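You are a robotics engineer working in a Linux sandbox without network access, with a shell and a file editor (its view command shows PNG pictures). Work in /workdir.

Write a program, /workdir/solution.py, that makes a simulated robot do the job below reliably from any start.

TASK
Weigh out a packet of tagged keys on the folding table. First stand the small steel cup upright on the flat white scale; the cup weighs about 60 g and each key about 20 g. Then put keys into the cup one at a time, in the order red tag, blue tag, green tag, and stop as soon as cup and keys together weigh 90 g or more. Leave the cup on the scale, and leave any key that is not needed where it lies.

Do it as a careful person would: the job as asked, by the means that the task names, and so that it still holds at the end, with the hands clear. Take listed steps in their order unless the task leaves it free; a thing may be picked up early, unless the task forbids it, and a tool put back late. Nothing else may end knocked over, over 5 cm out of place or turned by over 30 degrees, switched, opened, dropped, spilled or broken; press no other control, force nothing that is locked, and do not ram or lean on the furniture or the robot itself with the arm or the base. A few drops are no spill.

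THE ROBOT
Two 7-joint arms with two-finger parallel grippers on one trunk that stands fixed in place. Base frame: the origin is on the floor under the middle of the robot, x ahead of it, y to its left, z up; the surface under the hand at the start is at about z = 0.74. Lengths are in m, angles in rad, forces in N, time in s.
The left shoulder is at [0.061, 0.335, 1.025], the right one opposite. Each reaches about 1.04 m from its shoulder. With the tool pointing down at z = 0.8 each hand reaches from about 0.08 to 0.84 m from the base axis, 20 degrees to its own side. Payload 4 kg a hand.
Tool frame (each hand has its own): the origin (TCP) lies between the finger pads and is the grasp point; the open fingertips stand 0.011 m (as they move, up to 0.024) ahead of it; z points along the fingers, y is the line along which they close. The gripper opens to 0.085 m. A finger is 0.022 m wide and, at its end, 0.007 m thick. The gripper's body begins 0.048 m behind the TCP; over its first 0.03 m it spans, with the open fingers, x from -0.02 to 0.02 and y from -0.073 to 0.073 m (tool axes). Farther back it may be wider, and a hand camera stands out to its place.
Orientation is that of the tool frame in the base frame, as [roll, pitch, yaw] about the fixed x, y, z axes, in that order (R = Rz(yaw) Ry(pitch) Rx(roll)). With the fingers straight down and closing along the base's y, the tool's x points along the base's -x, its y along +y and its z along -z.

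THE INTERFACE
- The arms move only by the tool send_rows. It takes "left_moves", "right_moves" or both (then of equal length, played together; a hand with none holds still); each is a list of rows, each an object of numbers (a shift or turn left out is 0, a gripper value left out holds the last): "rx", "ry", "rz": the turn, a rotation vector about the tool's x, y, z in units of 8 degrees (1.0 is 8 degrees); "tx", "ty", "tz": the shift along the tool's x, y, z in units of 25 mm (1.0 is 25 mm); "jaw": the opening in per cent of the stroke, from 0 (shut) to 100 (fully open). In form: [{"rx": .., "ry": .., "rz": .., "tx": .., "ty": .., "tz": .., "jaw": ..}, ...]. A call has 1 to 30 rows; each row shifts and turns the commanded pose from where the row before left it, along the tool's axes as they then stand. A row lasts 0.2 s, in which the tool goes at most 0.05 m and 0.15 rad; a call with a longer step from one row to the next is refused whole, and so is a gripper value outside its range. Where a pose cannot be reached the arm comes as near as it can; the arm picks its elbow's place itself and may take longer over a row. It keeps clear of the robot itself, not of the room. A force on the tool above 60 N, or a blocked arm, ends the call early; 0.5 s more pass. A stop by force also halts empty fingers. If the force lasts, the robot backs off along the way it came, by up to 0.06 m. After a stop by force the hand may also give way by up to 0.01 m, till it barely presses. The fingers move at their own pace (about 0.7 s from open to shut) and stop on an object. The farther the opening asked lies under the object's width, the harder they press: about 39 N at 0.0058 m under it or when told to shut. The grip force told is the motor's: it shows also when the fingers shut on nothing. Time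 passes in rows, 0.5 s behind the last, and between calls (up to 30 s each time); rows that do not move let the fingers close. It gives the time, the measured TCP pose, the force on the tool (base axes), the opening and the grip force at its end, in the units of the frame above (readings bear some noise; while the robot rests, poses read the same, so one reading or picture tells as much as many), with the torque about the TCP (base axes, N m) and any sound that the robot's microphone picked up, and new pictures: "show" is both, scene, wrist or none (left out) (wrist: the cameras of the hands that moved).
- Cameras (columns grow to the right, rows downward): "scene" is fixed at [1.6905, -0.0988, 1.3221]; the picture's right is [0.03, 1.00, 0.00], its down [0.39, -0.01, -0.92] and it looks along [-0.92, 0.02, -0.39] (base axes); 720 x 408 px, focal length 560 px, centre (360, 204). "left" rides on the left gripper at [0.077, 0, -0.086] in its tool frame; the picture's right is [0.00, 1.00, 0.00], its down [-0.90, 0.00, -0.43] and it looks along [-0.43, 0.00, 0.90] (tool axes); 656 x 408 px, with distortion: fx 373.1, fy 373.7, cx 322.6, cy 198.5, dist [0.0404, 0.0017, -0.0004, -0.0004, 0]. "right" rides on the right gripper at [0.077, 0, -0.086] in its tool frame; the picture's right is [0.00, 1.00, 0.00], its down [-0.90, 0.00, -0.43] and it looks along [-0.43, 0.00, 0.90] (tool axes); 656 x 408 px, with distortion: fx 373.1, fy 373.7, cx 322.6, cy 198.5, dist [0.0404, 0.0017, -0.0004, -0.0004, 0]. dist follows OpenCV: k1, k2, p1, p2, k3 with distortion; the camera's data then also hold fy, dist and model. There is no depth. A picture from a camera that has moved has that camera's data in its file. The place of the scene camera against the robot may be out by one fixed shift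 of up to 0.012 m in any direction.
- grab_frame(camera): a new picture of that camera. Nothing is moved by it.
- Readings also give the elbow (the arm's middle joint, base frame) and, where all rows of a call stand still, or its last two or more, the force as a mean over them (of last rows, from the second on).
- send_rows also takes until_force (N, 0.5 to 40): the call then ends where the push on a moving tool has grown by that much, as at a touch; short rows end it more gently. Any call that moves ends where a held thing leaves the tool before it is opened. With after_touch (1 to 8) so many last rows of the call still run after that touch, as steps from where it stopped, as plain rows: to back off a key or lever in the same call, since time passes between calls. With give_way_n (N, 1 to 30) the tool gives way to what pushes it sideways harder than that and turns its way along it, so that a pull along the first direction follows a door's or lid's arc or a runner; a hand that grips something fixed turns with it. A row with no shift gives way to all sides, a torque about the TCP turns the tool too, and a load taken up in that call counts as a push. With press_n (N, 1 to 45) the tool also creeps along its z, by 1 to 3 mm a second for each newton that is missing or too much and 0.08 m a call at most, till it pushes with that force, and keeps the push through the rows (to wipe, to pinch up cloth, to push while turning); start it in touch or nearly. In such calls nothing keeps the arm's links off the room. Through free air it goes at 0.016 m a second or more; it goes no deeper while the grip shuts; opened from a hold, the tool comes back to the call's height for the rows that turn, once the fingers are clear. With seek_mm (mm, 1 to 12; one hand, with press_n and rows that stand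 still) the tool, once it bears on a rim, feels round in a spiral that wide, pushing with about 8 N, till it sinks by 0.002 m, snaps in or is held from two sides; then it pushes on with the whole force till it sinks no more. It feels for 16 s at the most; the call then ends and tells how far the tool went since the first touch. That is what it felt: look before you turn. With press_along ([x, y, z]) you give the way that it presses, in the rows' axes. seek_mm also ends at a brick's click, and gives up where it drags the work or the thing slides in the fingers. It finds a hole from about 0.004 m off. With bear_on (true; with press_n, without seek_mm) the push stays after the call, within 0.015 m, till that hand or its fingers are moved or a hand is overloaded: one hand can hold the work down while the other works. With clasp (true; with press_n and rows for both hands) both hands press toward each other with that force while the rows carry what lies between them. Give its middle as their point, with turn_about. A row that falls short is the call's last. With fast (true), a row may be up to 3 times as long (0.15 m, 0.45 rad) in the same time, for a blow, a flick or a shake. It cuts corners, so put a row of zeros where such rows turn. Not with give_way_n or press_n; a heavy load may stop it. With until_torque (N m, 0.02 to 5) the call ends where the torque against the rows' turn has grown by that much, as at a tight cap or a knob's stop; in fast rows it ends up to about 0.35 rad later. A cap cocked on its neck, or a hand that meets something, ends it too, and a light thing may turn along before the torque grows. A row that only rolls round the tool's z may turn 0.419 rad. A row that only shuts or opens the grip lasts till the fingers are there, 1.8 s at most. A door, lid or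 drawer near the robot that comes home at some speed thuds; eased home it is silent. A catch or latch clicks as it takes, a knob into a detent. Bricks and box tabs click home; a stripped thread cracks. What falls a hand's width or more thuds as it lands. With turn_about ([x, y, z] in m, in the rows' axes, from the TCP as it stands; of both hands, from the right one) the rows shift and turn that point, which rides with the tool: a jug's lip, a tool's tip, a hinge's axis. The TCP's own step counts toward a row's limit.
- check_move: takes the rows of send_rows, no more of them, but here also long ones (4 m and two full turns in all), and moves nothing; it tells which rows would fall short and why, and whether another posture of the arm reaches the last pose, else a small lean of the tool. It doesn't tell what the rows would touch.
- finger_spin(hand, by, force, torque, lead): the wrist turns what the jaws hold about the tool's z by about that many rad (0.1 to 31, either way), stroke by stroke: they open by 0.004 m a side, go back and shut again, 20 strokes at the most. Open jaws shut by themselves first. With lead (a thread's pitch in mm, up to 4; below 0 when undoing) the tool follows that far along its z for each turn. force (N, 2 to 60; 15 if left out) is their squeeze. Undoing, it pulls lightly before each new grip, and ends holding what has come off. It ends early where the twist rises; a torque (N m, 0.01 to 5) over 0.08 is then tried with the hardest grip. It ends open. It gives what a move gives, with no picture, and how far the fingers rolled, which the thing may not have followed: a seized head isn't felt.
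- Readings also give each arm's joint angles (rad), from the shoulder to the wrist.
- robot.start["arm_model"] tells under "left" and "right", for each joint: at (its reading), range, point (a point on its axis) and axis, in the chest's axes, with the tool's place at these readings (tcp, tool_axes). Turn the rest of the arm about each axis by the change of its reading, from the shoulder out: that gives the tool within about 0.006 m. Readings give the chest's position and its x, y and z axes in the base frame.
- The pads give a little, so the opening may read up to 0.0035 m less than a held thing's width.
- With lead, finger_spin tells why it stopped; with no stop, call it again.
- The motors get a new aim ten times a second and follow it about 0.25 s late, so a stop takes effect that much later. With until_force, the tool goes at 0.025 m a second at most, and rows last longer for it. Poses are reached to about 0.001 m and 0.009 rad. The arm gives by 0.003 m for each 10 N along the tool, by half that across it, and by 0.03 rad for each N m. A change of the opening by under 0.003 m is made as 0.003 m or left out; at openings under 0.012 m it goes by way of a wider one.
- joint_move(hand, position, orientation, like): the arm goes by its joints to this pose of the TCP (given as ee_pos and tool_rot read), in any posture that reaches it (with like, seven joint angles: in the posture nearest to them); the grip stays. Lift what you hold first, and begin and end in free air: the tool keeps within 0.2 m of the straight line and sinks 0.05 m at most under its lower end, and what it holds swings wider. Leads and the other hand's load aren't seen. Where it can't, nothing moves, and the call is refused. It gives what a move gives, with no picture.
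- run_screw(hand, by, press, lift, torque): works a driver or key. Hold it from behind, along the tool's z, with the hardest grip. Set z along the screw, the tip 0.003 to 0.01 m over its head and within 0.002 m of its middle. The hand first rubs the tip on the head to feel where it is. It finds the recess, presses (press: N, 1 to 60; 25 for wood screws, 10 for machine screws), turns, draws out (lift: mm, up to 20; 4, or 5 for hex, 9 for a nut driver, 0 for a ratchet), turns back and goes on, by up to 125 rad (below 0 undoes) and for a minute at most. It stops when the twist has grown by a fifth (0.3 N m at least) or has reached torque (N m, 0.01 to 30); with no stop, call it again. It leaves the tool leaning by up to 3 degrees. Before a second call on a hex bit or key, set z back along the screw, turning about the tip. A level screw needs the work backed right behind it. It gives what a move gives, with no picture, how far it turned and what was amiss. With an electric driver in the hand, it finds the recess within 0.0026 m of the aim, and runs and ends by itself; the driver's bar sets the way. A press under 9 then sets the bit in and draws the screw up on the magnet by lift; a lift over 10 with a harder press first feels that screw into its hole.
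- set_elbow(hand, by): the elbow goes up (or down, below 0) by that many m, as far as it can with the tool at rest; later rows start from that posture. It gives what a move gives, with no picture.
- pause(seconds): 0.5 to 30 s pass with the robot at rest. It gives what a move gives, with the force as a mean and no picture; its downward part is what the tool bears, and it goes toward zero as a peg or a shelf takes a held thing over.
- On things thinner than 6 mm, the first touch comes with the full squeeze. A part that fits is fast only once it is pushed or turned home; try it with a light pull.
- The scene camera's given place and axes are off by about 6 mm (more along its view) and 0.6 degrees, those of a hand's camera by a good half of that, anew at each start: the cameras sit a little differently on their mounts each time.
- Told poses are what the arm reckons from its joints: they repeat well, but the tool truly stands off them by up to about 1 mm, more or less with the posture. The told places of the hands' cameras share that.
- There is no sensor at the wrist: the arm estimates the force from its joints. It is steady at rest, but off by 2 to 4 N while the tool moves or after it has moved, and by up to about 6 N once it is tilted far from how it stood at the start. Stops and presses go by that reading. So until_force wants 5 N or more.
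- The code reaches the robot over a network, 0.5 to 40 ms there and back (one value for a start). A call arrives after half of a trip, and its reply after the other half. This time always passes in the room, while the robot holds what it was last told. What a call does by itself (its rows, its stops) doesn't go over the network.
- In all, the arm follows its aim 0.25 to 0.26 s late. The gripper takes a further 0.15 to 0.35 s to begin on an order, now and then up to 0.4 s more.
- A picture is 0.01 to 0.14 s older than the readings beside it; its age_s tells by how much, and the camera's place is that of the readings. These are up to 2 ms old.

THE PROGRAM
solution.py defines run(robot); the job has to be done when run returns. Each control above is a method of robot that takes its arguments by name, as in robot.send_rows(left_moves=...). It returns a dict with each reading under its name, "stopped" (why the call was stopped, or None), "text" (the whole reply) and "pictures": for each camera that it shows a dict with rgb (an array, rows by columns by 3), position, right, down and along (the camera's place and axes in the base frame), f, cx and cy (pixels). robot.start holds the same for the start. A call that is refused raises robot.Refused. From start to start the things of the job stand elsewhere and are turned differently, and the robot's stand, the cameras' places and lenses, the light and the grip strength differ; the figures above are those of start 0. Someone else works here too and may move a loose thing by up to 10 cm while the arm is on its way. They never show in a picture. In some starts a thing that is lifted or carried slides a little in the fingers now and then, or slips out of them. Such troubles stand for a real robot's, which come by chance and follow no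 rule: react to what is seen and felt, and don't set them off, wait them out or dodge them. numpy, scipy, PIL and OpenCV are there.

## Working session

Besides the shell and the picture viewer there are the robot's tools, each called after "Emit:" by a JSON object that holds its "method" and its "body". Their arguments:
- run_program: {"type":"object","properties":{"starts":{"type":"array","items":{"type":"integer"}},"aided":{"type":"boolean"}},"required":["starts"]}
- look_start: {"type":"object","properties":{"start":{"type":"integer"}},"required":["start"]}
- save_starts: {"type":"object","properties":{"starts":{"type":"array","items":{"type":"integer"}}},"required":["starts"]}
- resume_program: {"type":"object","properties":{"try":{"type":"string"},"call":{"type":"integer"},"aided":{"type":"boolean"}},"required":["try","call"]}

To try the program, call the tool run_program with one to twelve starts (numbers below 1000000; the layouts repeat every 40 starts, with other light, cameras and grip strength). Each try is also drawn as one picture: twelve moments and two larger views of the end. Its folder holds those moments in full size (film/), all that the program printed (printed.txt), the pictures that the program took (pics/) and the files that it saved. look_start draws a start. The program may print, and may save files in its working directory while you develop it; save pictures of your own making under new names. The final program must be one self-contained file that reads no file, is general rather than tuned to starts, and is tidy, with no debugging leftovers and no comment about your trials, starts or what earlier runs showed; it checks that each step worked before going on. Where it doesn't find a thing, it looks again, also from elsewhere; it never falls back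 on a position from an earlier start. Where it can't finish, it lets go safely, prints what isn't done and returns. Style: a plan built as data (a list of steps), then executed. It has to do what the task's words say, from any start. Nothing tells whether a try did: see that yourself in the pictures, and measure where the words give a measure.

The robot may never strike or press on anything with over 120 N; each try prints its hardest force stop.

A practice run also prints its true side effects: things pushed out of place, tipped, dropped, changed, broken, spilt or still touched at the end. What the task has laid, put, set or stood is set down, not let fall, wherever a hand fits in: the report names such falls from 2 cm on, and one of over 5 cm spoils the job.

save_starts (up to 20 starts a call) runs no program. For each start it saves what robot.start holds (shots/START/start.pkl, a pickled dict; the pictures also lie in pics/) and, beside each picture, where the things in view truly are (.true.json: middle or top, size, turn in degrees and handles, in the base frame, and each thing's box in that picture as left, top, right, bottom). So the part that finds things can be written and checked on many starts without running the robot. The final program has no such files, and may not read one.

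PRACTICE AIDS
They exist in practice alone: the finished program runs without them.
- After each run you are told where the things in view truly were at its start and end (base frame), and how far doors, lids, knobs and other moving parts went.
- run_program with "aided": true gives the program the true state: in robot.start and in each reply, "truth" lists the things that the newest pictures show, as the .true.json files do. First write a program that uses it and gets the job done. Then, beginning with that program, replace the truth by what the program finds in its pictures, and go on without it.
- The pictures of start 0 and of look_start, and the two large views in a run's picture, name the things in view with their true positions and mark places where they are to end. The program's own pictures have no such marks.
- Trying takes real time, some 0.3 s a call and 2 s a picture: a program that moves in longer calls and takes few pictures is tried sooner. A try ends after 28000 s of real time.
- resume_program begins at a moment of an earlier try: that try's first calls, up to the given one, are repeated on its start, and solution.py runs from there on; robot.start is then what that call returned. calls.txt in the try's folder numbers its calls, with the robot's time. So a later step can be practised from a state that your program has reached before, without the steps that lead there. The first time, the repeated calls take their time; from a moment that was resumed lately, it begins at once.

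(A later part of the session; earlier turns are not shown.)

```bash
cd /workdir && cat src/b_see.py
```

```text
# ---------------------------------------------------------------- pictures

class View:
    """One picture with its camera.  Pixels that lie outside it or behind one of the hulls read as NaN."""

    def __init__(self, picture, mount_error=(0.0, 0.0, 0.0), hulls=()):
        self.K = np.array([[picture["f"], 0, picture["cx"]],
                           [0, picture.get("fy", picture["f"]), picture["cy"]], [0, 0, 1.0]])
        axes = np.column_stack([picture["right"], picture["down"], picture["along"]])
        self.R = Rotation.from_matrix(axes).as_matrix()
        self.p = np.array(picture["position"], float) + self.R @ mount_error
        raw, lens = np.ascontiguousarray(picture["rgb"], np.uint8), np.array(picture.get("dist", [0.0] * 5), float)
        self.rgb = cv2.undistort(raw, self.K, lens)
        self.free = cv2.undistort(np.full(raw.shape[:2], 255, np.uint8), self.K, lens)
        for corners in hulls:
            cv2.fillConvexPoly(self.free, cv2.convexHull(self.pixel(corners).astype(np.int32)), 0)
        self.free = cv2.erode(self.free, np.ones((5, 5), np.uint8)) == 255
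        smooth = cv2.GaussianBlur(self.rgb.astype(np.float32), (0, 0), 0.8)
        self.hsv = cv2.cvtColor(smooth / 255, cv2.COLOR_RGB2HSV)
        self.tone = np.log(smooth + 20)
        self.tone[~self.free] = self.hsv[~self.free] = np.nan

    def pixel(self, points):
        seen = (np.asarray(points) - self.p) @ (self.K @ self.R.T).T
        return seen[..., :2] / np.maximum(seen[..., 2:], 1e-3)

    def ray(self, pixels):
        pixels = np.asarray(pixels, float)
        return np.concatenate([pixels, np.ones_like(pixels[..., :1])], -1) @ (self.R @ np.linalg.inv(self.K)).T

    def on_plane(self, pixels, frame):
        """Where the pixels' rays meet the frame's xy plane, in that frame."""
        eye, ray = frame.local(self.p), self.ray(pixels) @ frame.R
        return eye - ray * eye[2] / np.minimum(ray[..., 2:], -1e-3)

    def sample(self, points, image, blend=cv2.INTER_LINEAR):
        pixels = self.pixel(points).astype(np.float32)
        count = pixels.size // 2
        table = np.resize(pixels, (count // 1024 + 1, 1024, 2))
        values = cv2.remap(image, table, None, blend, borderValue=[np.nan] * 4)
        return values.reshape((-1,) + image.shape[2:])[:count].reshape(pixels.shape[:-1] + image.shape[2:])

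    def edge(self, points, normals):
        """Strength (0 to 1) of the picture's edges across these normals."""
        step = normals * 1.3 / self.K[0, 0] * np.linalg.norm(points - self.p, axis=-1, keepdims=True)
        jump = np.linalg.norm(self.sample(points + step, self.tone) - self.sample(points - step, self.tone), axis=-1)
        return jump / (jump + 0.25)


def raster(frame, length, width, cell):
    """Points of a level picture round a frame, with the frame's x at the top."""
    xs, ys = (np.linspace(size / 2, -size / 2, round(size / cell) + 1) for size in (length, width))
    return frame.at(np.stack(np.meshgrid(xs, ys, [0.0], indexing="ij"), -1)[:, :, 0])


# An outline is an array of rows [x, y, z, nx, ny, nz]: points on a thing's edges with their normals.

def arc(centre, radius, count, first=0.0, last=2 * math.pi, z=0.0):
    normals = np.array([heading(first + (last - first) * (i + 0.5) / count) for i in range(count)])
    return np.hstack([np.append(centre, z) + radius * normals, normals])


def stroke(start, end, normal, count):
    return np.hstack([np.linspace(start, end, count), np.tile(normal, (count, 1))])


def sides(centre, size, corner, spacing, z=0.0):
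    parts = []
    for axis, sign in itertools.product((0, 1), (1, -1)):
        normal, run = sign * np.eye(3)[axis], np.eye(3)[1 - axis] * (size[1 - axis] / 2 - corner)
        middle = np.append(centre, z) + normal * size[axis] / 2
        parts.append(stroke(middle - run, middle + run, normal, round(2 * run.sum() / spacing) + 1))
    return np.vstack(parts)


RIM_OUTLINE = arc((0, 0), RIM_RADIUS, 72)
SCALE_OUTLINE = np.vstack([sides((0, 0), SCALE_SIZE, SCALE_CORNER, 0.006),
                           sides(DISPLAY_AT, DISPLAY_SIZE, 0.002, 0.004), arc(TARE_AT, TARE_RADIUS, 20)])
TAG_OUTLINE = sides((0, 0), TAG_SIZE, 0.004, 0.003, z=TAG_SIZE[2] - 0.002)
BLADE_OUTLINE = np.vstack(
    [arc((BOW_AT, 0), BOW_RADIUS, 8, side * deg(30), side * deg(125), z=0.002) for side in (1, -1)]
    + [stroke((0.047, side * BLADE_WIDTH / 2, 0.002), (0.077, side * BLADE_WIDTH / 2, 0.002), (0, side, 0), 12)
       for side in (1, -1)])
KEY_OUTLINE = np.vstack([TAG_OUTLINE, BLADE_OUTLINE])
TAG_CORNERS = np.multiply(list(itertools.product((-0.5, 0.5), (-0.5, 0.5), (0, 1))), TAG_SIZE)
BLADE_LINE = np.linspace((0.028, 0, 0.002), (0.075, 0, 0.002), 16)
HELD_KEY_OUTLINES = [  # the right way up, and upside down
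    np.vstack([BLADE_OUTLINE + (0, 0, up, 0, 0, 0)] + [
        stroke((x, -half, z), (x, half, z), (1, 0, 0), 12)
        for x, half, z in ((-0.0222, 0.009, 0.0012), (0.0222, 0.009, 0.0072), (TIP_AT, 0.0025, 0.0025 + up))])
    for up in (0.0, 0.005)]
PAD_OUTLINE = np.vstack([part * [1, side, 1, 1, side, 1] for side in (1, -1) for part in (
    stroke((-0.011, 0.0427, -0.024), (-0.011, 0.0427, 0.004), (0, 1, 0), 10),
    stroke((0.011, 0.0441, -0.025), (0.011, 0.0441, 0.006), (0, 1, 0), 10),
    stroke((0.011, 0.0495, -0.025), (0.011, 0.0495, 0.006), (0, 1, 0), 10),
    stroke((0.0102, 0.0435, 0.0095), (0.0102, 0.049, 0.0095), (0.7, 0, 0.7), 8),
    stroke((0.011, 0.044, -0.0265), (0.011, 0.049, -0.0265), (0.7, 0, 0.7), 8),
    stroke((0.009, 0.0425, -0.0265), (-0.009, 0.0425, -0.0265), (0, 1, 0), 6))])


def outline_score(views, outline, frame, nudges=np.zeros((1, 6))):
    """Mean edge strength of an outline in the frame, for each nudge [shift, turn]; hidden points count as faint."""
    axes = (frame.R @ Rotation.from_rotvec(nudges[:, 3:]).as_matrix()).transpose(0, 2, 1)
    points, normals = outline[:, :3] @ axes + frame.at(nudges[:, None, :3]), outline[:, 3:] @ axes
    return np.mean([np.nan_to_num(view.edge(points, normals), nan=0.2).mean(1) for view in views], 0)


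def fit_outline(views, outline, frame, shift, spin=(0, 0, 0), steps=7, stiffness=0.0):
    """The frame, moved by at most `shift` and `spin` (degrees), in which the outline fits best."""
    spans = np.array([*shift, *np.radians(spin)])

    def score(nudges):
        return outline_score(views, outline, frame, nudges) - stiffness * np.abs(nudges / (spans + 1e-9)).sum(1)

    nudge = climb(score, spans, steps)
    return frame.times(Pose(nudge[:3], turn(nudge[3:])))


def sweep_outline(views, outline, centre, span, yaws, cell):
    """(match, frame) for the level frame round `centre` in which the views' edges run most nearly along the outline."""
    points = raster(Pose.level(*centre), span, span, cell)
    field = np.zeros(points.shape[:2], np.complex64)
    witnesses = np.zeros(points.shape[:2], np.float32)
    for view in views:
        picture = view.sample(points, view.tone)
        slope = cv2.Sobel(picture, -1, 0, 1) + 1j * cv2.Sobel(picture, -1, 1, 0)
        lines = (slope ** 2).sum(2) * (1 / ((np.abs(slope) ** 2).sum(2) + 0.3))
        field += np.nan_to_num(lines)
        witnesses += ~np.isnan(lines)
    field /= np.maximum(witnesses, 1)
    half = math.ceil(np.linalg.norm(outline[:, :2], axis=1).max() / cell) + 1
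    found = []
    for yaw in yaws:
        spots, normals = ((outline[:, i] + 1j * outline[:, i + 1]) * np.exp(1j * yaw) for i in (0, 3))
        kernel = np.zeros((2 * half + 1,) * 2, np.complex64)
        np.add.at(kernel, tuple(np.rint(half - part / cell).astype(int) for part in (spots.real, spots.imag)),
                  normals ** 2 / len(outline))
        match = sum(cv2.filter2D(part(field).copy(), -1, part(kernel).copy(), borderType=cv2.BORDER_CONSTANT)
                    for part in (np.real, np.imag))
        found.append((float(match.max()), Pose.level(*points.reshape(-1, 3)[match.argmax()], yaw)))
    return best(found)


def measure_mount(view, tool):
    """How far a hand camera sits off its told place (in its own axes), judged by the open fingers."""
    points, normals = tool.at(PAD_OUTLINE[:, :3]), PAD_OUTLINE[:, 3:] @ tool.R.T

    def score(errors):
        return np.nan_to_num(view.edge(points - (errors @ view.R.T)[:, None], normals)).mean(1)

    return climb(score, (0.007, 0.007, 0.017), 25)


def share(views, points, test):
    """The part of the visible points whose hue, saturation and value pass the test."""
    colours = np.vstack([view.sample(points, view.hsv, cv2.INTER_NEAREST).reshape(-1, 3) for view in views])
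    return test(*colours.T).sum() / max(np.isfinite(colours[:, 0]).sum(), 1)


def white(hue, saturation, value):
    return (saturation < 0.3) & (value > 0.3)


def steel(hue, saturation, value):
    return saturation < 0.42


def brass(hue, saturation, value):
    return (hue > 36) & (hue < 75)


def tinted(colour, least):
    """The test for a tag's colour with at least this saturation."""
    low, high = TAG_HUES[colour]
    return lambda hue, saturation, value: ((hue - low) % 360 < high - low) & (saturation > least) & (value > 0.15)


def find_scale(views, around, span):
    """The frame in the middle of the scale's top (x points away from the display), or None."""
    match, scale = sweep_outline(views, SCALE_OUTLINE, (*around[:2], TABLE + SCALE_SIZE[2]), span,
                                 np.arange(0, 2 * math.pi, deg(3)), 0.003)
    scale = fit_outline(views, SCALE_OUTLINE, scale, (0.005, 0.005, 0), (0, 0, 3))
    return scale if match > 0.45 and share(views, scale.at(SCALE_OUTLINE[:, :3] * 0.85), white) > 0.5 else None


def find_cup(views, around, span, support):
    """The frame of the upright cup, or None.  support(point) is the height of the table or the scale there."""
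    _, cup = best(sweep_outline(views, RIM_OUTLINE, (*around[:2], TABLE + CUP_HEIGHT + up), span, [0.0], 0.002)
                  for up in (0.004, 0.016))
    floor = support(cup.p)
    slack = 0.006 if floor == TABLE else 0.0  # it may stand on a tray
    match, cup = sweep_outline(views, RIM_OUTLINE, (*cup.p[:2], floor + CUP_HEIGHT + slack), 0.12, [0.0], 0.002)
    cup = fit_outline(views, RIM_OUTLINE, cup, (0.005, 0.005, slack))
    return cup if match > 0.5 and share(views, cup.at(RIM_OUTLINE[:, :3] * 0.85), steel) > 0.2 else None


def shows_rim(view, cup):
    cup = fit_outline([view], RIM_OUTLINE, cup, (0.004, 0.004, 0.003))
    edges = view.edge(cup.at(RIM_OUTLINE[:, :3]), RIM_OUTLINE[:, 3:] @ cup.R.T)
    return np.nansum(edges) > 0.53 * np.isfinite(edges).sum()


def patches(view, test, width):
    """The pixels of each patch that passes the test and is at least `width` pixels wide, largest patch first."""
    mask = test(*np.moveaxis(view.hsv, -1, 0)).astype(np.uint8)
    mask = cv2.morphologyEx(mask, cv2.MORPH_OPEN, cv2.getStructuringElement(cv2.MORPH_ELLIPSE, (width, width)))
    _, labels, stats, _ = cv2.connectedComponentsWithStats(mask)
    return [np.argwhere(labels == label)[:, ::-1] for label in 1 + np.argsort(-stats[1:, cv2.CC_STAT_AREA])[:12]]


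def shows_tag(view, key, colour):
    return share([view], key.at(TAG_OUTLINE[:, :3] * 0.75), tinted(colour, 0.1)) > 0.6


def key_likeness(view, key, test, familiar):
    """How well the picture shows, in this frame, a key whose tag passes the test; 0 if it does not.

    Glare can hide the blade, so the tag alone will do where the key is known to have lain.
    """
    tag, blade = (outline_score([view], part, key)[0] for part in (TAG_OUTLINE, BLADE_OUTLINE))
    metal = share([view], key.at(BLADE_LINE), brass)
    inside = share([view], key.at(TAG_OUTLINE[:, :3] * (0.6, 0.7, 1) + (0.004, 0, 0)), test)
    outside = share([view], key.at(TAG_OUTLINE[:, :3] + 0.007 * TAG_OUTLINE[:, 3:]), test)
    plausible = tag > 0.3 and inside > 0.85 and outside < 0.35 and (familiar or blade > 0.33 and metal > 0.4)
    return (tag + blade + 0.3 * metal) * plausible


def centre_on_tag(view, pixels, key):
    """The key's frame, moved in its own plane so that the tag covers the pixels; None if their size does not suit."""
    spots = view.on_plane(pixels, key.backed(0.002 - TAG_SIZE[2]))[:, :2]
    centre, size, angle = cv2.minAreaRect(spots.astype(np.float32))
    if 0.018 < min(size) < 0.042 and 0.028 < max(size) < 0.062:
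        return key.times(Pose.level(*centre, 0, deg((angle + 45) % 90 - 45)))
    return None


def resting_keys(view, pixels, settle):
    """The frames in which a key can rest whose tag covers these pixels."""
    keys = []
    for floor, quarter in itertools.product((TABLE, TABLE + SCALE_SIZE[2]), range(4)):
        key = centre_on_tag(view, pixels, Pose.level(0, 0, floor, deg(90 * quarter)))
        for _ in range(3):
            key = key and centre_on_tag(view, pixels, settle(key))
        if key and all(key.miss(other) > 0.002 for other in keys):
            keys.append(key)
    return keys


def standing_keys(view, pixels, room):
    """The frames in which a key can stand on its side with its tag covering just these pixels."""
    for floor in (TABLE, TABLE + SCALE_SIZE[2]):
        level = Pose.level(0, 0, floor + TAG_SIZE[1] / 2)
        centre, _, angle = cv2.minAreaRect(view.on_plane(pixels, level)[:, :2].astype(np.float32))
        for quarter in range(4):
            middle = level.times(Pose.level(*centre, 0, deg(angle + 90 * quarter)))
            key = Pose(middle.p, middle.R @ turn((deg(90), 0, 0))).backed(TAG_SIZE[2] / 2)
            hulls = [cv2.convexHull(np.float32(part)) for part in (pixels, view.pixel(key.at(TAG_CORNERS)))]
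            common = cv2.intersectConvexConvex(*hulls)[0]
            if (common > 0.68 * (sum(map(cv2.contourArea, hulls)) - common) and room.support(middle.p) == floor
                    and room.on_table(middle.p) and np.isfinite(view.sample(key.at(1.3 * TAG_CORNERS), view.tone)).all()):
                yield key


def sideways(key):
    """How far a key is rolled: 0 if it lies flat, 1 if it stands on its side."""
    return abs(key.R[2, 1])


def find_key(views, colour, room):
    """The frame of the loose key with this tag, or None.  A key is taken to stand only if it is not seen to lie."""
    found, last = [(0.0, None)], room.keys.get(colour)
    for view, test in itertools.product(views, (tinted(colour, least) for least in (0.45, 0.3, 0.18, 0.1))):
        for pixels in (cv2.convexHull(patch)[:, 0] for patch in patches(view, test, 5)):
            for key in resting_keys(view, pixels, room.settle):
                key = fit_outline([view], KEY_OUTLINE, key, (0.005, 0.003, 0), (0, 0, 7))
                found.append((key_likeness(view, key, test, last is not None and key.miss(last) < 0.025), key))
            for key in standing_keys(view, pixels, room):
                stood = last is not None and sideways(last) > 0.9 and apart(key.p, last.p) < 0.01
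                found.append((0.1 + 0.1 * share([view], key.at(BLADE_LINE), brass) + 2 * stood, key))
    return best(found)[1]


def find_held_key(view, expected):
    """The frame of the key between the fingers, which may have slid or tilted there."""
    fits = []
    for outline, swing in itertools.product(HELD_KEY_OUTLINES, (0, 20)):
        key = expected.times(Pose(np.array([-1e-4, 0, -2e-4]) * swing, turn((0, deg(swing), 0))))
        key = fit_outline([view], outline, key, (0.012, 0, 0.005), (0, 12, 0), steps=15, stiffness=0.01)
        fits.append((outline_score([view], outline, key)[0] - 2 * key.miss(expected), key))
    return best(fits)[1]


def tag_in_cup(view, cup, colour):
    """The direction in which this tag leans in the cup, or None if it is not seen there."""
    for pixels in patches(view, tinted(colour, 0.33), 17):
        spots = view.on_plane(pixels, cup)
        if np.mean(np.linalg.norm(spots, axis=1) < RIM_RADIUS) > 0.4:
            return cup.yaw + bearing(spots.mean(0))
    return None


DIGIT_ROWS = """
..++#++... ....++.... ..++++.... ..+++++... .....++... .+++++++.. ..+++++... .++++++++. ..+++++... ..++#++...
.+#####+.. ..+###+... .######+.. .######+.. ....###+.. .#######+. .+#####+.. +########+ .#######+. .#######+.
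+##++###+. .#####+... +###+###+. +##++###+. ...+###+.. +##++++... +###+###+. .+++++###+ +##+++##+. +###++##+.
+##...##+. .++.##+... +#+..+##+. +++..+##+. ..+####+.. +##+...... ###...+... .....+##+. +##...###. +##+..+##+
###...###. ....##+... .....+##+. .....+##+. ..+####+.. +##++++... ###+...... .....###.. +##+.+##+. +##+..+##+
###...###. ....##+... ....+###+. ...+###+.. .+##++#+.. +#######+. #######+.. ....+##+.. .#######.. +##+..###+
###...###. ....##+... ...+###+.. ..+####+.. +#++++#+.. +###++###+ ########+. ...+##+... .+#####+.. .########+
###...###. ....##+... ..+###+... ....+###+. +#+.+##+.. ......###+ ###..+##+. ...+##+... +##+++##+. .+#######+
###...###. ....##+... .+##+..... .....+###. #########+ ......+##+ ###...###. ...###.... ###...###+ .....++##+
+##...##+. ....##+... +##+...... +#+..+###+ +########+ +++...###+ ###..+##+. ..+##+.... ###...###+ .++..+##+.
+##++###.. .+++###++. +####++++. +###+###+. ....++#+.. +#######+. +###+###+. ..+##+.... ###+++###. .###+###+.
.+#####+.. .########. +#######+. .+#####+.. .....+#+.. .+#####+.. .+#####+.. ..+##..... +#######+. .+#####+..
..++++.... .......... .......... ...+++.... .......... ...+++.... ..++++.... ...+...... ..+++++... ...+++....
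"""
DIGITS = [np.array([[".+#".index(mark) / 2 for mark in row] for row in glyph], np.float32)
          for glyph in zip(*(line.split() for line in DIGIT_ROWS.strip().splitlines()))]


def read_display(view, scale):
    """The grams on the display, which reads like '60 g' in letters of even pitch, or None."""
    points = raster(scale.times(Pose.level(*DISPLAY_AT, 0)), 0.022, 0.057, 0.00025)
    grey = np.exp(view.sample(points, view.tone)).mean(2)
    dark, light = np.percentile(grey, [3, 80])
    if not light > 1.3 * dark:
        return None
    ink = np.clip((light - grey) / (light - dark), 0, 1).astype(np.float32)
    columns = np.flatnonzero((ink > 0.5).sum(0) > 2)
    width = columns[-1] - columns[0]
    count = 1 + int(width > 138) + int(width > 180)
    pitch = 46.5 if count < 3 else 44.2
    ink, number = np.pad(ink, 20), 0
    for place in range(count):
        left = max(0, round(20 + columns[-1] - (1.5 + count - place) * pitch - 7))
        cell = ink[14:98, left:left + round(pitch) + 14]
        shapes = (cv2.resize(digit, (round(pitch * 1.03), round(pitch * 1.4))) for digit in DIGITS)
        scores = [cv2.matchTemplate(cell, shape, cv2.TM_CCOEFF_NORMED).max() for shape in shapes]
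        if max(scores) < 0.7:
            return None
        number = 10 * number + int(np.argmax(scores))
    return number


def stereo_points(left, middle, right):
    """Rows [x, y, z, area] for the bits of surface on which three pictures, taken side by side, agree."""
    depths, reach = [], 112
    matcher = cv2.StereoSGBM_create(8, reach, 7, P1=400, P2=1600, disp12MaxDiff=1, uniquenessRatio=12,
                                    speckleWindowSize=100, speckleRange=1, mode=cv2.STEREO_SGBM_MODE_HH4)

    def detail(rgb):
        grey = np.log(cv2.cvtColor(rgb, cv2.COLOR_RGB2GRAY) + 20.0)
        return np.clip(128 + 150 * (cv2.GaussianBlur(grey, (0, 0), 0.8) - cv2.GaussianBlur(grey, (0, 0), 8)), 0, 255)

    for other in (left, right):
        base = (other.p - middle.p) @ middle.R[:, 0]
        flip = slice(None, None, 1 if base > 0 else -1)
        align = middle.K @ middle.R.T @ other.R @ np.linalg.inv(other.K)
        pair = (middle.rgb, cv2.warpPerspective(other.rgb, align, other.rgb.shape[1::-1]))
        pair = [np.pad(detail(rgb)[:, flip], ((0, 0), (reach + 8, 0))).astype(np.uint8) for rgb in pair]
        shift = matcher.compute(*pair)[:, reach + 8:][:, flip] / 16
        depths.append(np.where(shift > 8, middle.K[0, 0] * abs(base) / np.maximum(shift, 1), np.nan))
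    texture = cv2.blur(np.abs(cv2.Sobel(detail(middle.rgb), -1, 1, 0)), (5, 5))
    sure = middle.free & (texture > 4) & (np.abs(depths[0] - depths[1]) < 0.018)
    sure = cv2.morphologyEx(sure.astype(np.uint8), cv2.MORPH_OPEN, np.ones((3, 3), np.uint8)) > 0
    depth = np.mean(depths, 0)[sure][:, None]
    return np.hstack([middle.p + middle.ray(np.argwhere(sure)[:, ::-1]) * depth, (depth / middle.K[0, 0]) ** 2])


def finger_corners(tool, gap):
    """Corners of two hulls that cover the fingers in the hand's own picture."""
    half, tip = gap / 2, fingertip(gap) + 0.001
    corners = np.array([(0.012, half - 0.001, tip), (-0.012, half - 0.001, tip), (0.012, half + 0.011, tip),
                        (-0.012, half - 0.001, -0.05), (0.02, half + 0.05, -0.035), (0.02, half, -0.05)])
    return [tool.at(corners * [1, side, 1]) for side in (1, -1)]
```

```bash
cd /workdir && cat src/c_move.py
```

```text
# ---------------------------------------------------------------- free space

# A body is an array of balls, rows [x, y, z, radius].

def mirrored(balls):
    return np.vstack([balls, np.multiply(balls, [1, -1, 1, 1])])


def placed(frame, balls):
    return np.hstack([frame.at(balls[:, :3]), balls[:, 3:]])


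@cache
def finger_balls(gap):
    half, tip = gap / 2, fingertip(gap)
    pad = [(x, half + 0.0037, tip - back, 0.0037)
           for x in (-0.0073, 0, 0.0073) for back in (0.004, 0.011, 0.018, 0.026, 0.034)]
    link = [(x, half + 0.0105, tip - back, 0.004) for x in (-0.004, 0.004) for back in (0.01, 0.016, 0.022)]
    return mirrored(pad + link)


@cache
def hand_balls(gap):
    """The gripper without its fingers, the camera and the wrist."""
    half, tip = gap / 2, fingertip(gap)
    knuckles = [(x, half + out, tip - back, radius) for x in (-0.007, 0.007)
                for out, back, radius in ((0.009, 0.028, 0.005), (0.012, 0.042, 0.008), (0.016, 0.06, 0.013))]
    palm = [(0, 0.022, -0.068, 0.022), (0, 0.048, -0.072, 0.024), (0.055, 0.028, -0.165, 0.028)]
    trunk = [(0, 0, z, 0.046) for z in np.arange(-0.105, -0.33, -0.04)]
    return np.vstack([mirrored(knuckles + palm), trunk, [(0.083, 0, -0.098, 0.03)]])


def gripper_balls(gap):
    return np.vstack([hand_balls(gap), finger_balls(gap)])


KEY_BALLS = np.vstack([mirrored([(x, 0.01, 0.004, 0.004) for x in (-0.0185, -0.006, 0.006, 0.0185)]),
                       mirrored([(BOW_AT, 0.009, 0.002, 0.003)]),
                       [(x, 0, 0.002, 0.003) for x in np.linspace(0.028, TIP_AT - 0.003, 8)]])
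CUP_BALLS = np.array([(*(heading(deg(a)) * (radius - 0.005) + UP * z), 0.005) for a in range(0, 360, 30)
                      for radius, z in ((RIM_RADIUS, -0.005), (FOOT_RADIUS, 0.005 - CUP_HEIGHT))])
NO_BALLS = np.zeros((0, 4))


def box_distance(points, centre, size, corner=0.0):
    over = np.abs(points - centre) - np.divide(size, 2)
    flat = np.linalg.norm(np.maximum(over[..., :2] + corner, 0), axis=-1) - corner
    return np.hypot(np.maximum(flat, 0), np.maximum(over[..., 2], 0))


def key_distance(points):
    return np.min([box_distance(points, (0, 0, 0.004), TAG_SIZE),
                   box_distance(points, (BOW_AT, 0, 0.002), (2 * BOW_RADIUS, 2 * BOW_RADIUS, 0.004), BOW_RADIUS),
                   box_distance(points, (TIP_AT - 0.02, 0, 0.002), (0.04, BLADE_WIDTH, 0.004))], 0)


def cup_wall_distance(points):
    spots = np.column_stack([np.linalg.norm(points[:, :2], axis=1) - RIM_RADIUS, points[:, 2]]) + 0.0015
    wall = np.array([FOOT_RADIUS - RIM_RADIUS, -CUP_HEIGHT])
    along = np.clip(spots @ wall / (wall @ wall), 0, 1)
    return np.linalg.norm(spots - along[:, None] * wall, axis=1) - 0.0015


class Room:
    """What is known to be on the table."""

    def __init__(self):
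        self.scale = self.cup = None
        self.keys = {}  # colour: frame of the lying key
        self.packed = {}  # colour: the way that the key leans in the cup
        self.ground = []  # places where keys have been seen to lie
        self.surface, self.clutter = np.zeros((0, 4)), cKDTree([-UP])

    @property
    def pan(self):
        return self.scale.at((PAN_SHIFT, 0, 0))

    def cup_on_pan(self):
        return self.cup is not None and apart(self.cup.p, self.pan) < 0.035

    def over_scale(self, points, border=0.0):
        return box_distance(self.scale.local(points) * (1, 1, 0), 0, SCALE_SIZE, SCALE_CORNER) <= border

    def support(self, points):
        return TABLE + SCALE_SIZE[2] * self.over_scale(points)

    def under(self, key):
        """The level frame on the ground under a key's tag, and the names of what that ground is."""
        names = ("table", "scale") if self.over_scale(key.p) else ("table",)
        return Pose.level(*key.p[:2], self.support(key.p), key.yaw), names

    def settle(self, key):
        """The frame in which a key comes to rest at this place: flat, or leaning on the scale's edge."""
        ground, sole = self.under(key)[0], KEY_OUTLINE[:, :3] * (1, 1, 0)
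        if np.ptp(self.support(ground.at(sole))) == 0:
            return ground

        def propped(tilts):
            axes = ground.R @ Rotation.from_euler("xy", tilts).as_matrix()
            points = ground.p + sole @ axes.transpose(0, 2, 1)
            return axes, (self.support(points) - points[..., 2]).max(1)

        def lowness(tilts):
            axes, lifts = propped(tilts)
            return -lifts - BALANCE_AT * axes[:, 2, 0]

        (R,), (lift,) = propped([climb(lowness, (0.7, 0.5), 13)])
        return Pose(ground.p + UP * lift, R)

    def on_table(self, point):
        """Whether the point lies near the scale or between places where keys have lain."""
        known = np.vstack([self.scale.at(1.6 * SCALE_OUTLINE[:, :3]), *self.ground])[:, :2].astype(np.float32)
        return cv2.pointPolygonTest(cv2.convexHull(known), tuple(point[:2]), False) > 0

    def key_in_cup(self, azimuth, lean, height=0.0, back=0.02):
        """The frame of a key that leans toward `azimuth`, its tip `height` over the floor and `back` off centre."""
        x, y = -math.cos(lean) * UP - math.sin(lean) * heading(azimuth), heading(azimuth - math.pi / 2)
        R = np.column_stack([x, y, np.cross(x, y)])
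        tip = self.cup.p + UP * (CUP_FLOOR - CUP_HEIGHT + height) - heading(azimuth) * back
        return Pose(tip - R @ (TIP_AT, 0, 0.002), R)

    def map_clutter(self):
        """Take the surface, but for that of the scale, the keys and the cup, as the tops of things to be left alone."""
        surface = self.surface[self.surface[:, 2] > TABLE + 0.03]
        surface = surface[box_distance(self.scale.local(surface[:, :3]), (0, 0, 0.015), SCALE_SIZE) > 0.015]
        for key in self.keys.values():
            surface = surface[box_distance(key.local(surface[:, :3]), (0, 0, 0.035), TAG_SIZE) > 0.015]
        if self.cup is not None:
            surface = surface[np.linalg.norm(surface[:, :2] - self.cup.p[:2], axis=1) > RIM_RADIUS + 0.018]
        self.surface = surface
        cells, members = np.unique(np.rint(surface[:, :3] / 0.008), axis=0, return_inverse=True)
        tops = cells[np.bincount(members.ravel(), surface[:, 3]) > 5e-6] * 0.008
        tops = tops[cKDTree(tops).query_ball_point(tops, 0.015, return_length=True) > 3]
        columns = np.vstack([tops - UP * drop for drop in np.arange(0, 0.3, 0.016)] + [-UP])
        self.clutter = cKDTree(np.unique(columns.round(3), axis=0))

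    def clearance(self, bodies, ignore=()):
        """For each body, its least distance from anything that is not named in `ignore`."""
        bodies = np.asarray(bodies)
        points = bodies[..., :3].reshape(-1, 3)
        gaps = [self.clutter.query(points, distance_upper_bound=0.12)[0]]
        if "table" not in ignore:
            gaps.append(points[:, 2] - TABLE)
        if self.scale is not None:
            spots = self.scale.local(points)
            gaps.append(box_distance(spots, (*TARE_AT, 0), (2 * TARE_RADIUS, 2 * TARE_RADIUS, 0.004), TARE_RADIUS))
            if "scale" not in ignore:
                gaps.append(box_distance(spots, (0, 0, -SCALE_SIZE[2] / 2), SCALE_SIZE, SCALE_CORNER))
        keys = dict(self.keys)
        if self.cup is not None and "cup" not in ignore:
            gaps.append(cup_wall_distance(self.cup.local(points)))
            keys |= {colour: self.key_in_cup(azimuth, deg(30 - 6 * rank))
                     for rank, (colour, azimuth) in enumerate(self.packed.items())}
        gaps += [key_distance(key.local(points)) for colour, key in keys.items() if colour not in ignore]
        return (np.min(gaps, 0).reshape(bodies.shape[:-1]) - bodies[..., 3]).min(-1)


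# ---------------------------------------------------------------- the hands

# What a hand holds: its name, the tool's pose in its frame, and the frame from which it was taken.
Load = namedtuple("Load", "name hold origin")


class Hand:
    """One arm with its gripper and camera."""

    def __init__(self, robot, side, room, readings):
        self.robot, self.side, self.room, self.readings = robot, side, room, readings
        model = robot.start["arm_model"][side]
        self.shoulder = np.add(robot.start["chest position"], model["point"][1])
        self.spin_sign = -np.sign(np.dot(model["axis"][6], model["tool_axes"][2]))
        self.base_sign = np.sign(model["axis"][0][2])
        self.rest = Pose(self.shoulder + (0.3, 0, 0.09), attitude(0, 0))
        plain = View(robot.start["pictures"][side])
        self.mount_error = measure_mount(plain, self.pose)
        self.camera = self.pose.inverse().times(Pose(plain.p, plain.R))
        self.load, self.tried = None, []

    def reading(self, name):
        return self.readings[f"{self.side}_{name}"]

    @property
    def pose(self):
        return Pose(np.array(self.reading("ee_pos")), Rotation.from_euler("xyz", self.reading("tool_rot")).as_matrix())

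    @property
    def gap(self):
        return self.reading("finger_gap")

    def look(self):
        """A picture taken once the arm has come to rest."""
        self.readings.update(self.robot.pause(seconds=0.6))
        picture = self.robot.grab_frame(camera=self.side)["pictures"][self.side]
        return View(picture, self.mount_error, finger_corners(self.pose, self.gap))

    def facing(self, target, distance, azimuth, tilt):
        """The tool pose from which the camera looks straight at the target."""
        R = attitude(azimuth, tilt)
        return Pose(target - R @ (self.camera.p + distance * self.camera.R[:, 2]), R)

    def outward(self, point):
        return bearing(point - self.shoulder)

    def reluctance(self, grasp):
        """A cost for each time that this grasp has been tried before."""
        return 2 * sum(grasp.miss(earlier) < 0.02 for earlier in self.tried)

    def swing_and_roll(self, pose):
        """The fingers' lean from straight down, as a turn vector, and the camera's roll from facing outward."""
        x, y, z = pose.R[:, 2]
        swing = np.array([y, -x, 0]) / max(math.hypot(x, y), 1e-9) * math.acos(np.clip(-z, -1, 1))
        return swing, wrap(bearing(turn(-swing) @ pose.R[:, 0]) - self.outward(pose.p))

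    def forearm(self, pose):
        """Elbow and wrist for a tool pose; None unless the elbow can be up and the wrist between the shoulders."""
        wrist = pose.backed(WRIST_TO_TCP).p
        span = np.linalg.norm(wrist - self.shoulder)
        if not 0.3 < span < UPPER_ARM + FOREARM - 0.012 or abs(wrist[1]) > abs(self.shoulder[1]) + 0.02:
            return None
        line = (wrist - self.shoulder) / span
        along = (UPPER_ARM ** 2 - FOREARM ** 2 + span ** 2) / (2 * span)
        elbow = self.shoulder + along * line + math.sqrt(UPPER_ARM ** 2 - along ** 2) * unit(UP - line[2] * line)
        return (elbow, wrist) if unit(wrist - elbow) @ pose.R[:, 2] > math.cos(1.95) else None

    def clearance(self, poses, body, ignore=()):
        """For each pose, the room round the forearm and this body on the tool; -1 where it is out of reach."""
        spaces, bodies = np.full(len(poses), -1.0), {}
        for i, pose in enumerate(poses):
            if joints := self.forearm(pose):
                bodies[i] = np.vstack([placed(pose, body), np.hstack([np.linspace(*joints, 6), np.full((6, 1), 0.05)])])
        if bodies:
            spaces[list(bodies)] = self.room.clearance(list(bodies.values()), ignore)
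        return spaces

    def body(self, gap=None):
        """The hand with its fingers and its load."""
        gap, load = round(self.gap if self.load or not gap else gap, 3), NO_BALLS
        if self.load:
            load = placed(self.load.hold.inverse(), CUP_BALLS if self.load.name == "cup" else KEY_BALLS)
        return np.vstack([gripper_balls(gap), load])

    def sweep(self, corners):
        """Poses, 0.02 m and 0.1 rad apart, from the present pose through the corners, never winding up the wrist."""
        last, joints = self.pose, self.reading("joint angles")
        swing, roll = self.swing_and_roll(last)
        wound = self.spin_sign * (joints[6] + joints[4] * math.cos(joints[5]))
        roll, poses = wound + wrap(roll - wound), []
        for corner in corners:
            new_swing, new_roll = self.swing_and_roll(corner)
            if abs(wrap(new_roll - roll)) < deg(30) and abs(roll + wrap(new_roll - roll)) < deg(200):
                new_roll = roll + wrap(new_roll - roll)
            angle = np.linalg.norm(new_swing - swing) + abs(new_roll - roll)
            count = max(1, math.ceil(max(np.linalg.norm(corner.p - last.p) / 0.02, angle / 0.1)))
            for part in np.arange(1, count + 1) / count:
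                p = last.p + part * (corner.p - last.p)
                R = turn(swing + part * (new_swing - swing)) @ attitude(
                    self.outward(p) + roll + part * (new_roll - roll), 0)
                reach = p - WRIST_TO_TCP * R[:, 2] - self.shoulder
                excess = np.linalg.norm(reach) - (UPPER_ARM + FOREARM - 0.015)
                poses.append(Pose(p - unit(reach * [1, 1, 0]) * 1.15 * max(excess, 0) * (part < 1), R))
            last, swing, roll = corner, new_swing, new_roll
        return poses

    def send(self, rows, **options):
        """Play rows; returns why they were stopped, if they were."""
        for first in range(0, len(rows), 30):
            self.readings.update(self.robot.send_rows(**{f"{self.side}_moves": rows[first:first + 30]}, **options))
            if self.readings["stopped"]:
                break
        return self.readings["stopped"]

    def follow(self, poses, pace=0.02, **options):
        """Go through the poses in rows of about `pace` m."""
        rows, last = [], self.pose
        for pose in poses:
            step = last.inverse().times(pose)
            spin = turn_vector(step.R)
            count = max(1, math.ceil(max(np.linalg.norm(step.p) / (pace * 1.05), np.linalg.norm(spin) / 0.12)))
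            for i in range(count):
                values = (*(turn(-spin * i / count) @ step.p / count / 0.025), *(spin / count / deg(8)))
                rows.append(dict(zip(("tx", "ty", "tz", "rx", "ry", "rz"), map(float, values))))
            last = pose
        return self.send(rows, **options)

    def run_to(self, poses, pace=0.02):
        """Follow the poses and make sure of the last one."""
        for _ in range(3):
            if stopped := self.follow(poses, pace):
                raise Trouble(f"the {self.side} hand was {stopped}")
            if not 0.003 < self.pose.miss(poses[-1]) < 0.03:
                break
            poses = poses[-1:]
        if self.pose.miss(poses[-1]) > 0.008:
            raise Trouble(f"the {self.side} hand fell short of its place")

    def travel(self, goal, margin=0.025):
        """Go to the goal by the lowest way that keeps the margin, or what its ends leave of it."""
        start, ways = self.pose, []
        for level in [None, *(max(start.p[2], goal.p[2]) + np.arange(0, 0.3, 0.015))]:
            corners = [end.raised(level - end.p[2]) for end in (start, goal) if level and level > end.p[2] + 0.002]
            poses = [start] + self.sweep(corners + [goal])
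            spaces = self.clearance(poses, self.body())
            gone = np.cumsum([0] + [np.linalg.norm(a.p - b.p) for a, b in zip(poses, poses[1:])])
            wanted = np.minimum(margin, np.minimum(spaces[0] + 0.2 * gone, spaces[-1] + 0.2 * (gone[-1] - gone)))
            ways.append(((spaces - wanted).min(), poses[1:]))
            if ways[-1][0] > -0.002:
                break
        spare, poses = best(ways)
        if spare < -0.6 * margin:
            raise Trouble(f"the {self.side} hand has no clear way")
        self.run_to(poses, 0.02 if self.load else 0.04)

    def feel(self, goal, force=6):
        """Creep toward the goal; True if something was touched on the way."""
        stopped = self.follow([goal], 0.003, until_force=force)
        if stopped and "as was asked" not in stopped:
            raise Trouble(f"the {self.side} hand was {stopped}")
        return bool(stopped)

    def set_gap(self, gap):
        if abs(gap - self.gap) > 0.003:
            self.send([{"jaw": min(100.0, 100 * gap / FULL_GAP)}])

    def grip(self, load, least, most):
        """Shut the fingers on a thing whose width lies between the bounds."""
        wide = self.gap
        self.send([{"jaw": 0}])
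        if not least < self.gap < most:
            self.set_gap(wide)
            raise Trouble("the fingers did not shut on it")
        self.load = load

    def let_go(self):
        self.set_gap(FULL_GAP if self.load.name == "cup" else self.gap + 0.01)
        self.load = None

    def take_posture(self, goal):
        """Go by the joints to a pose in free air, ending with the elbow up and the wrist unwound."""
        like = [self.base_sign * self.outward(goal.p), 0.5, 0.0, 1.4, 0.0, 1.0, 0.0]
        self.readings.update(self.robot.joint_move(
            hand=self.side, position=goal.p.tolist(), like=[float(angle) for angle in like],
            orientation=Rotation.from_matrix(goal.R).as_euler("xyz").tolist()))
```

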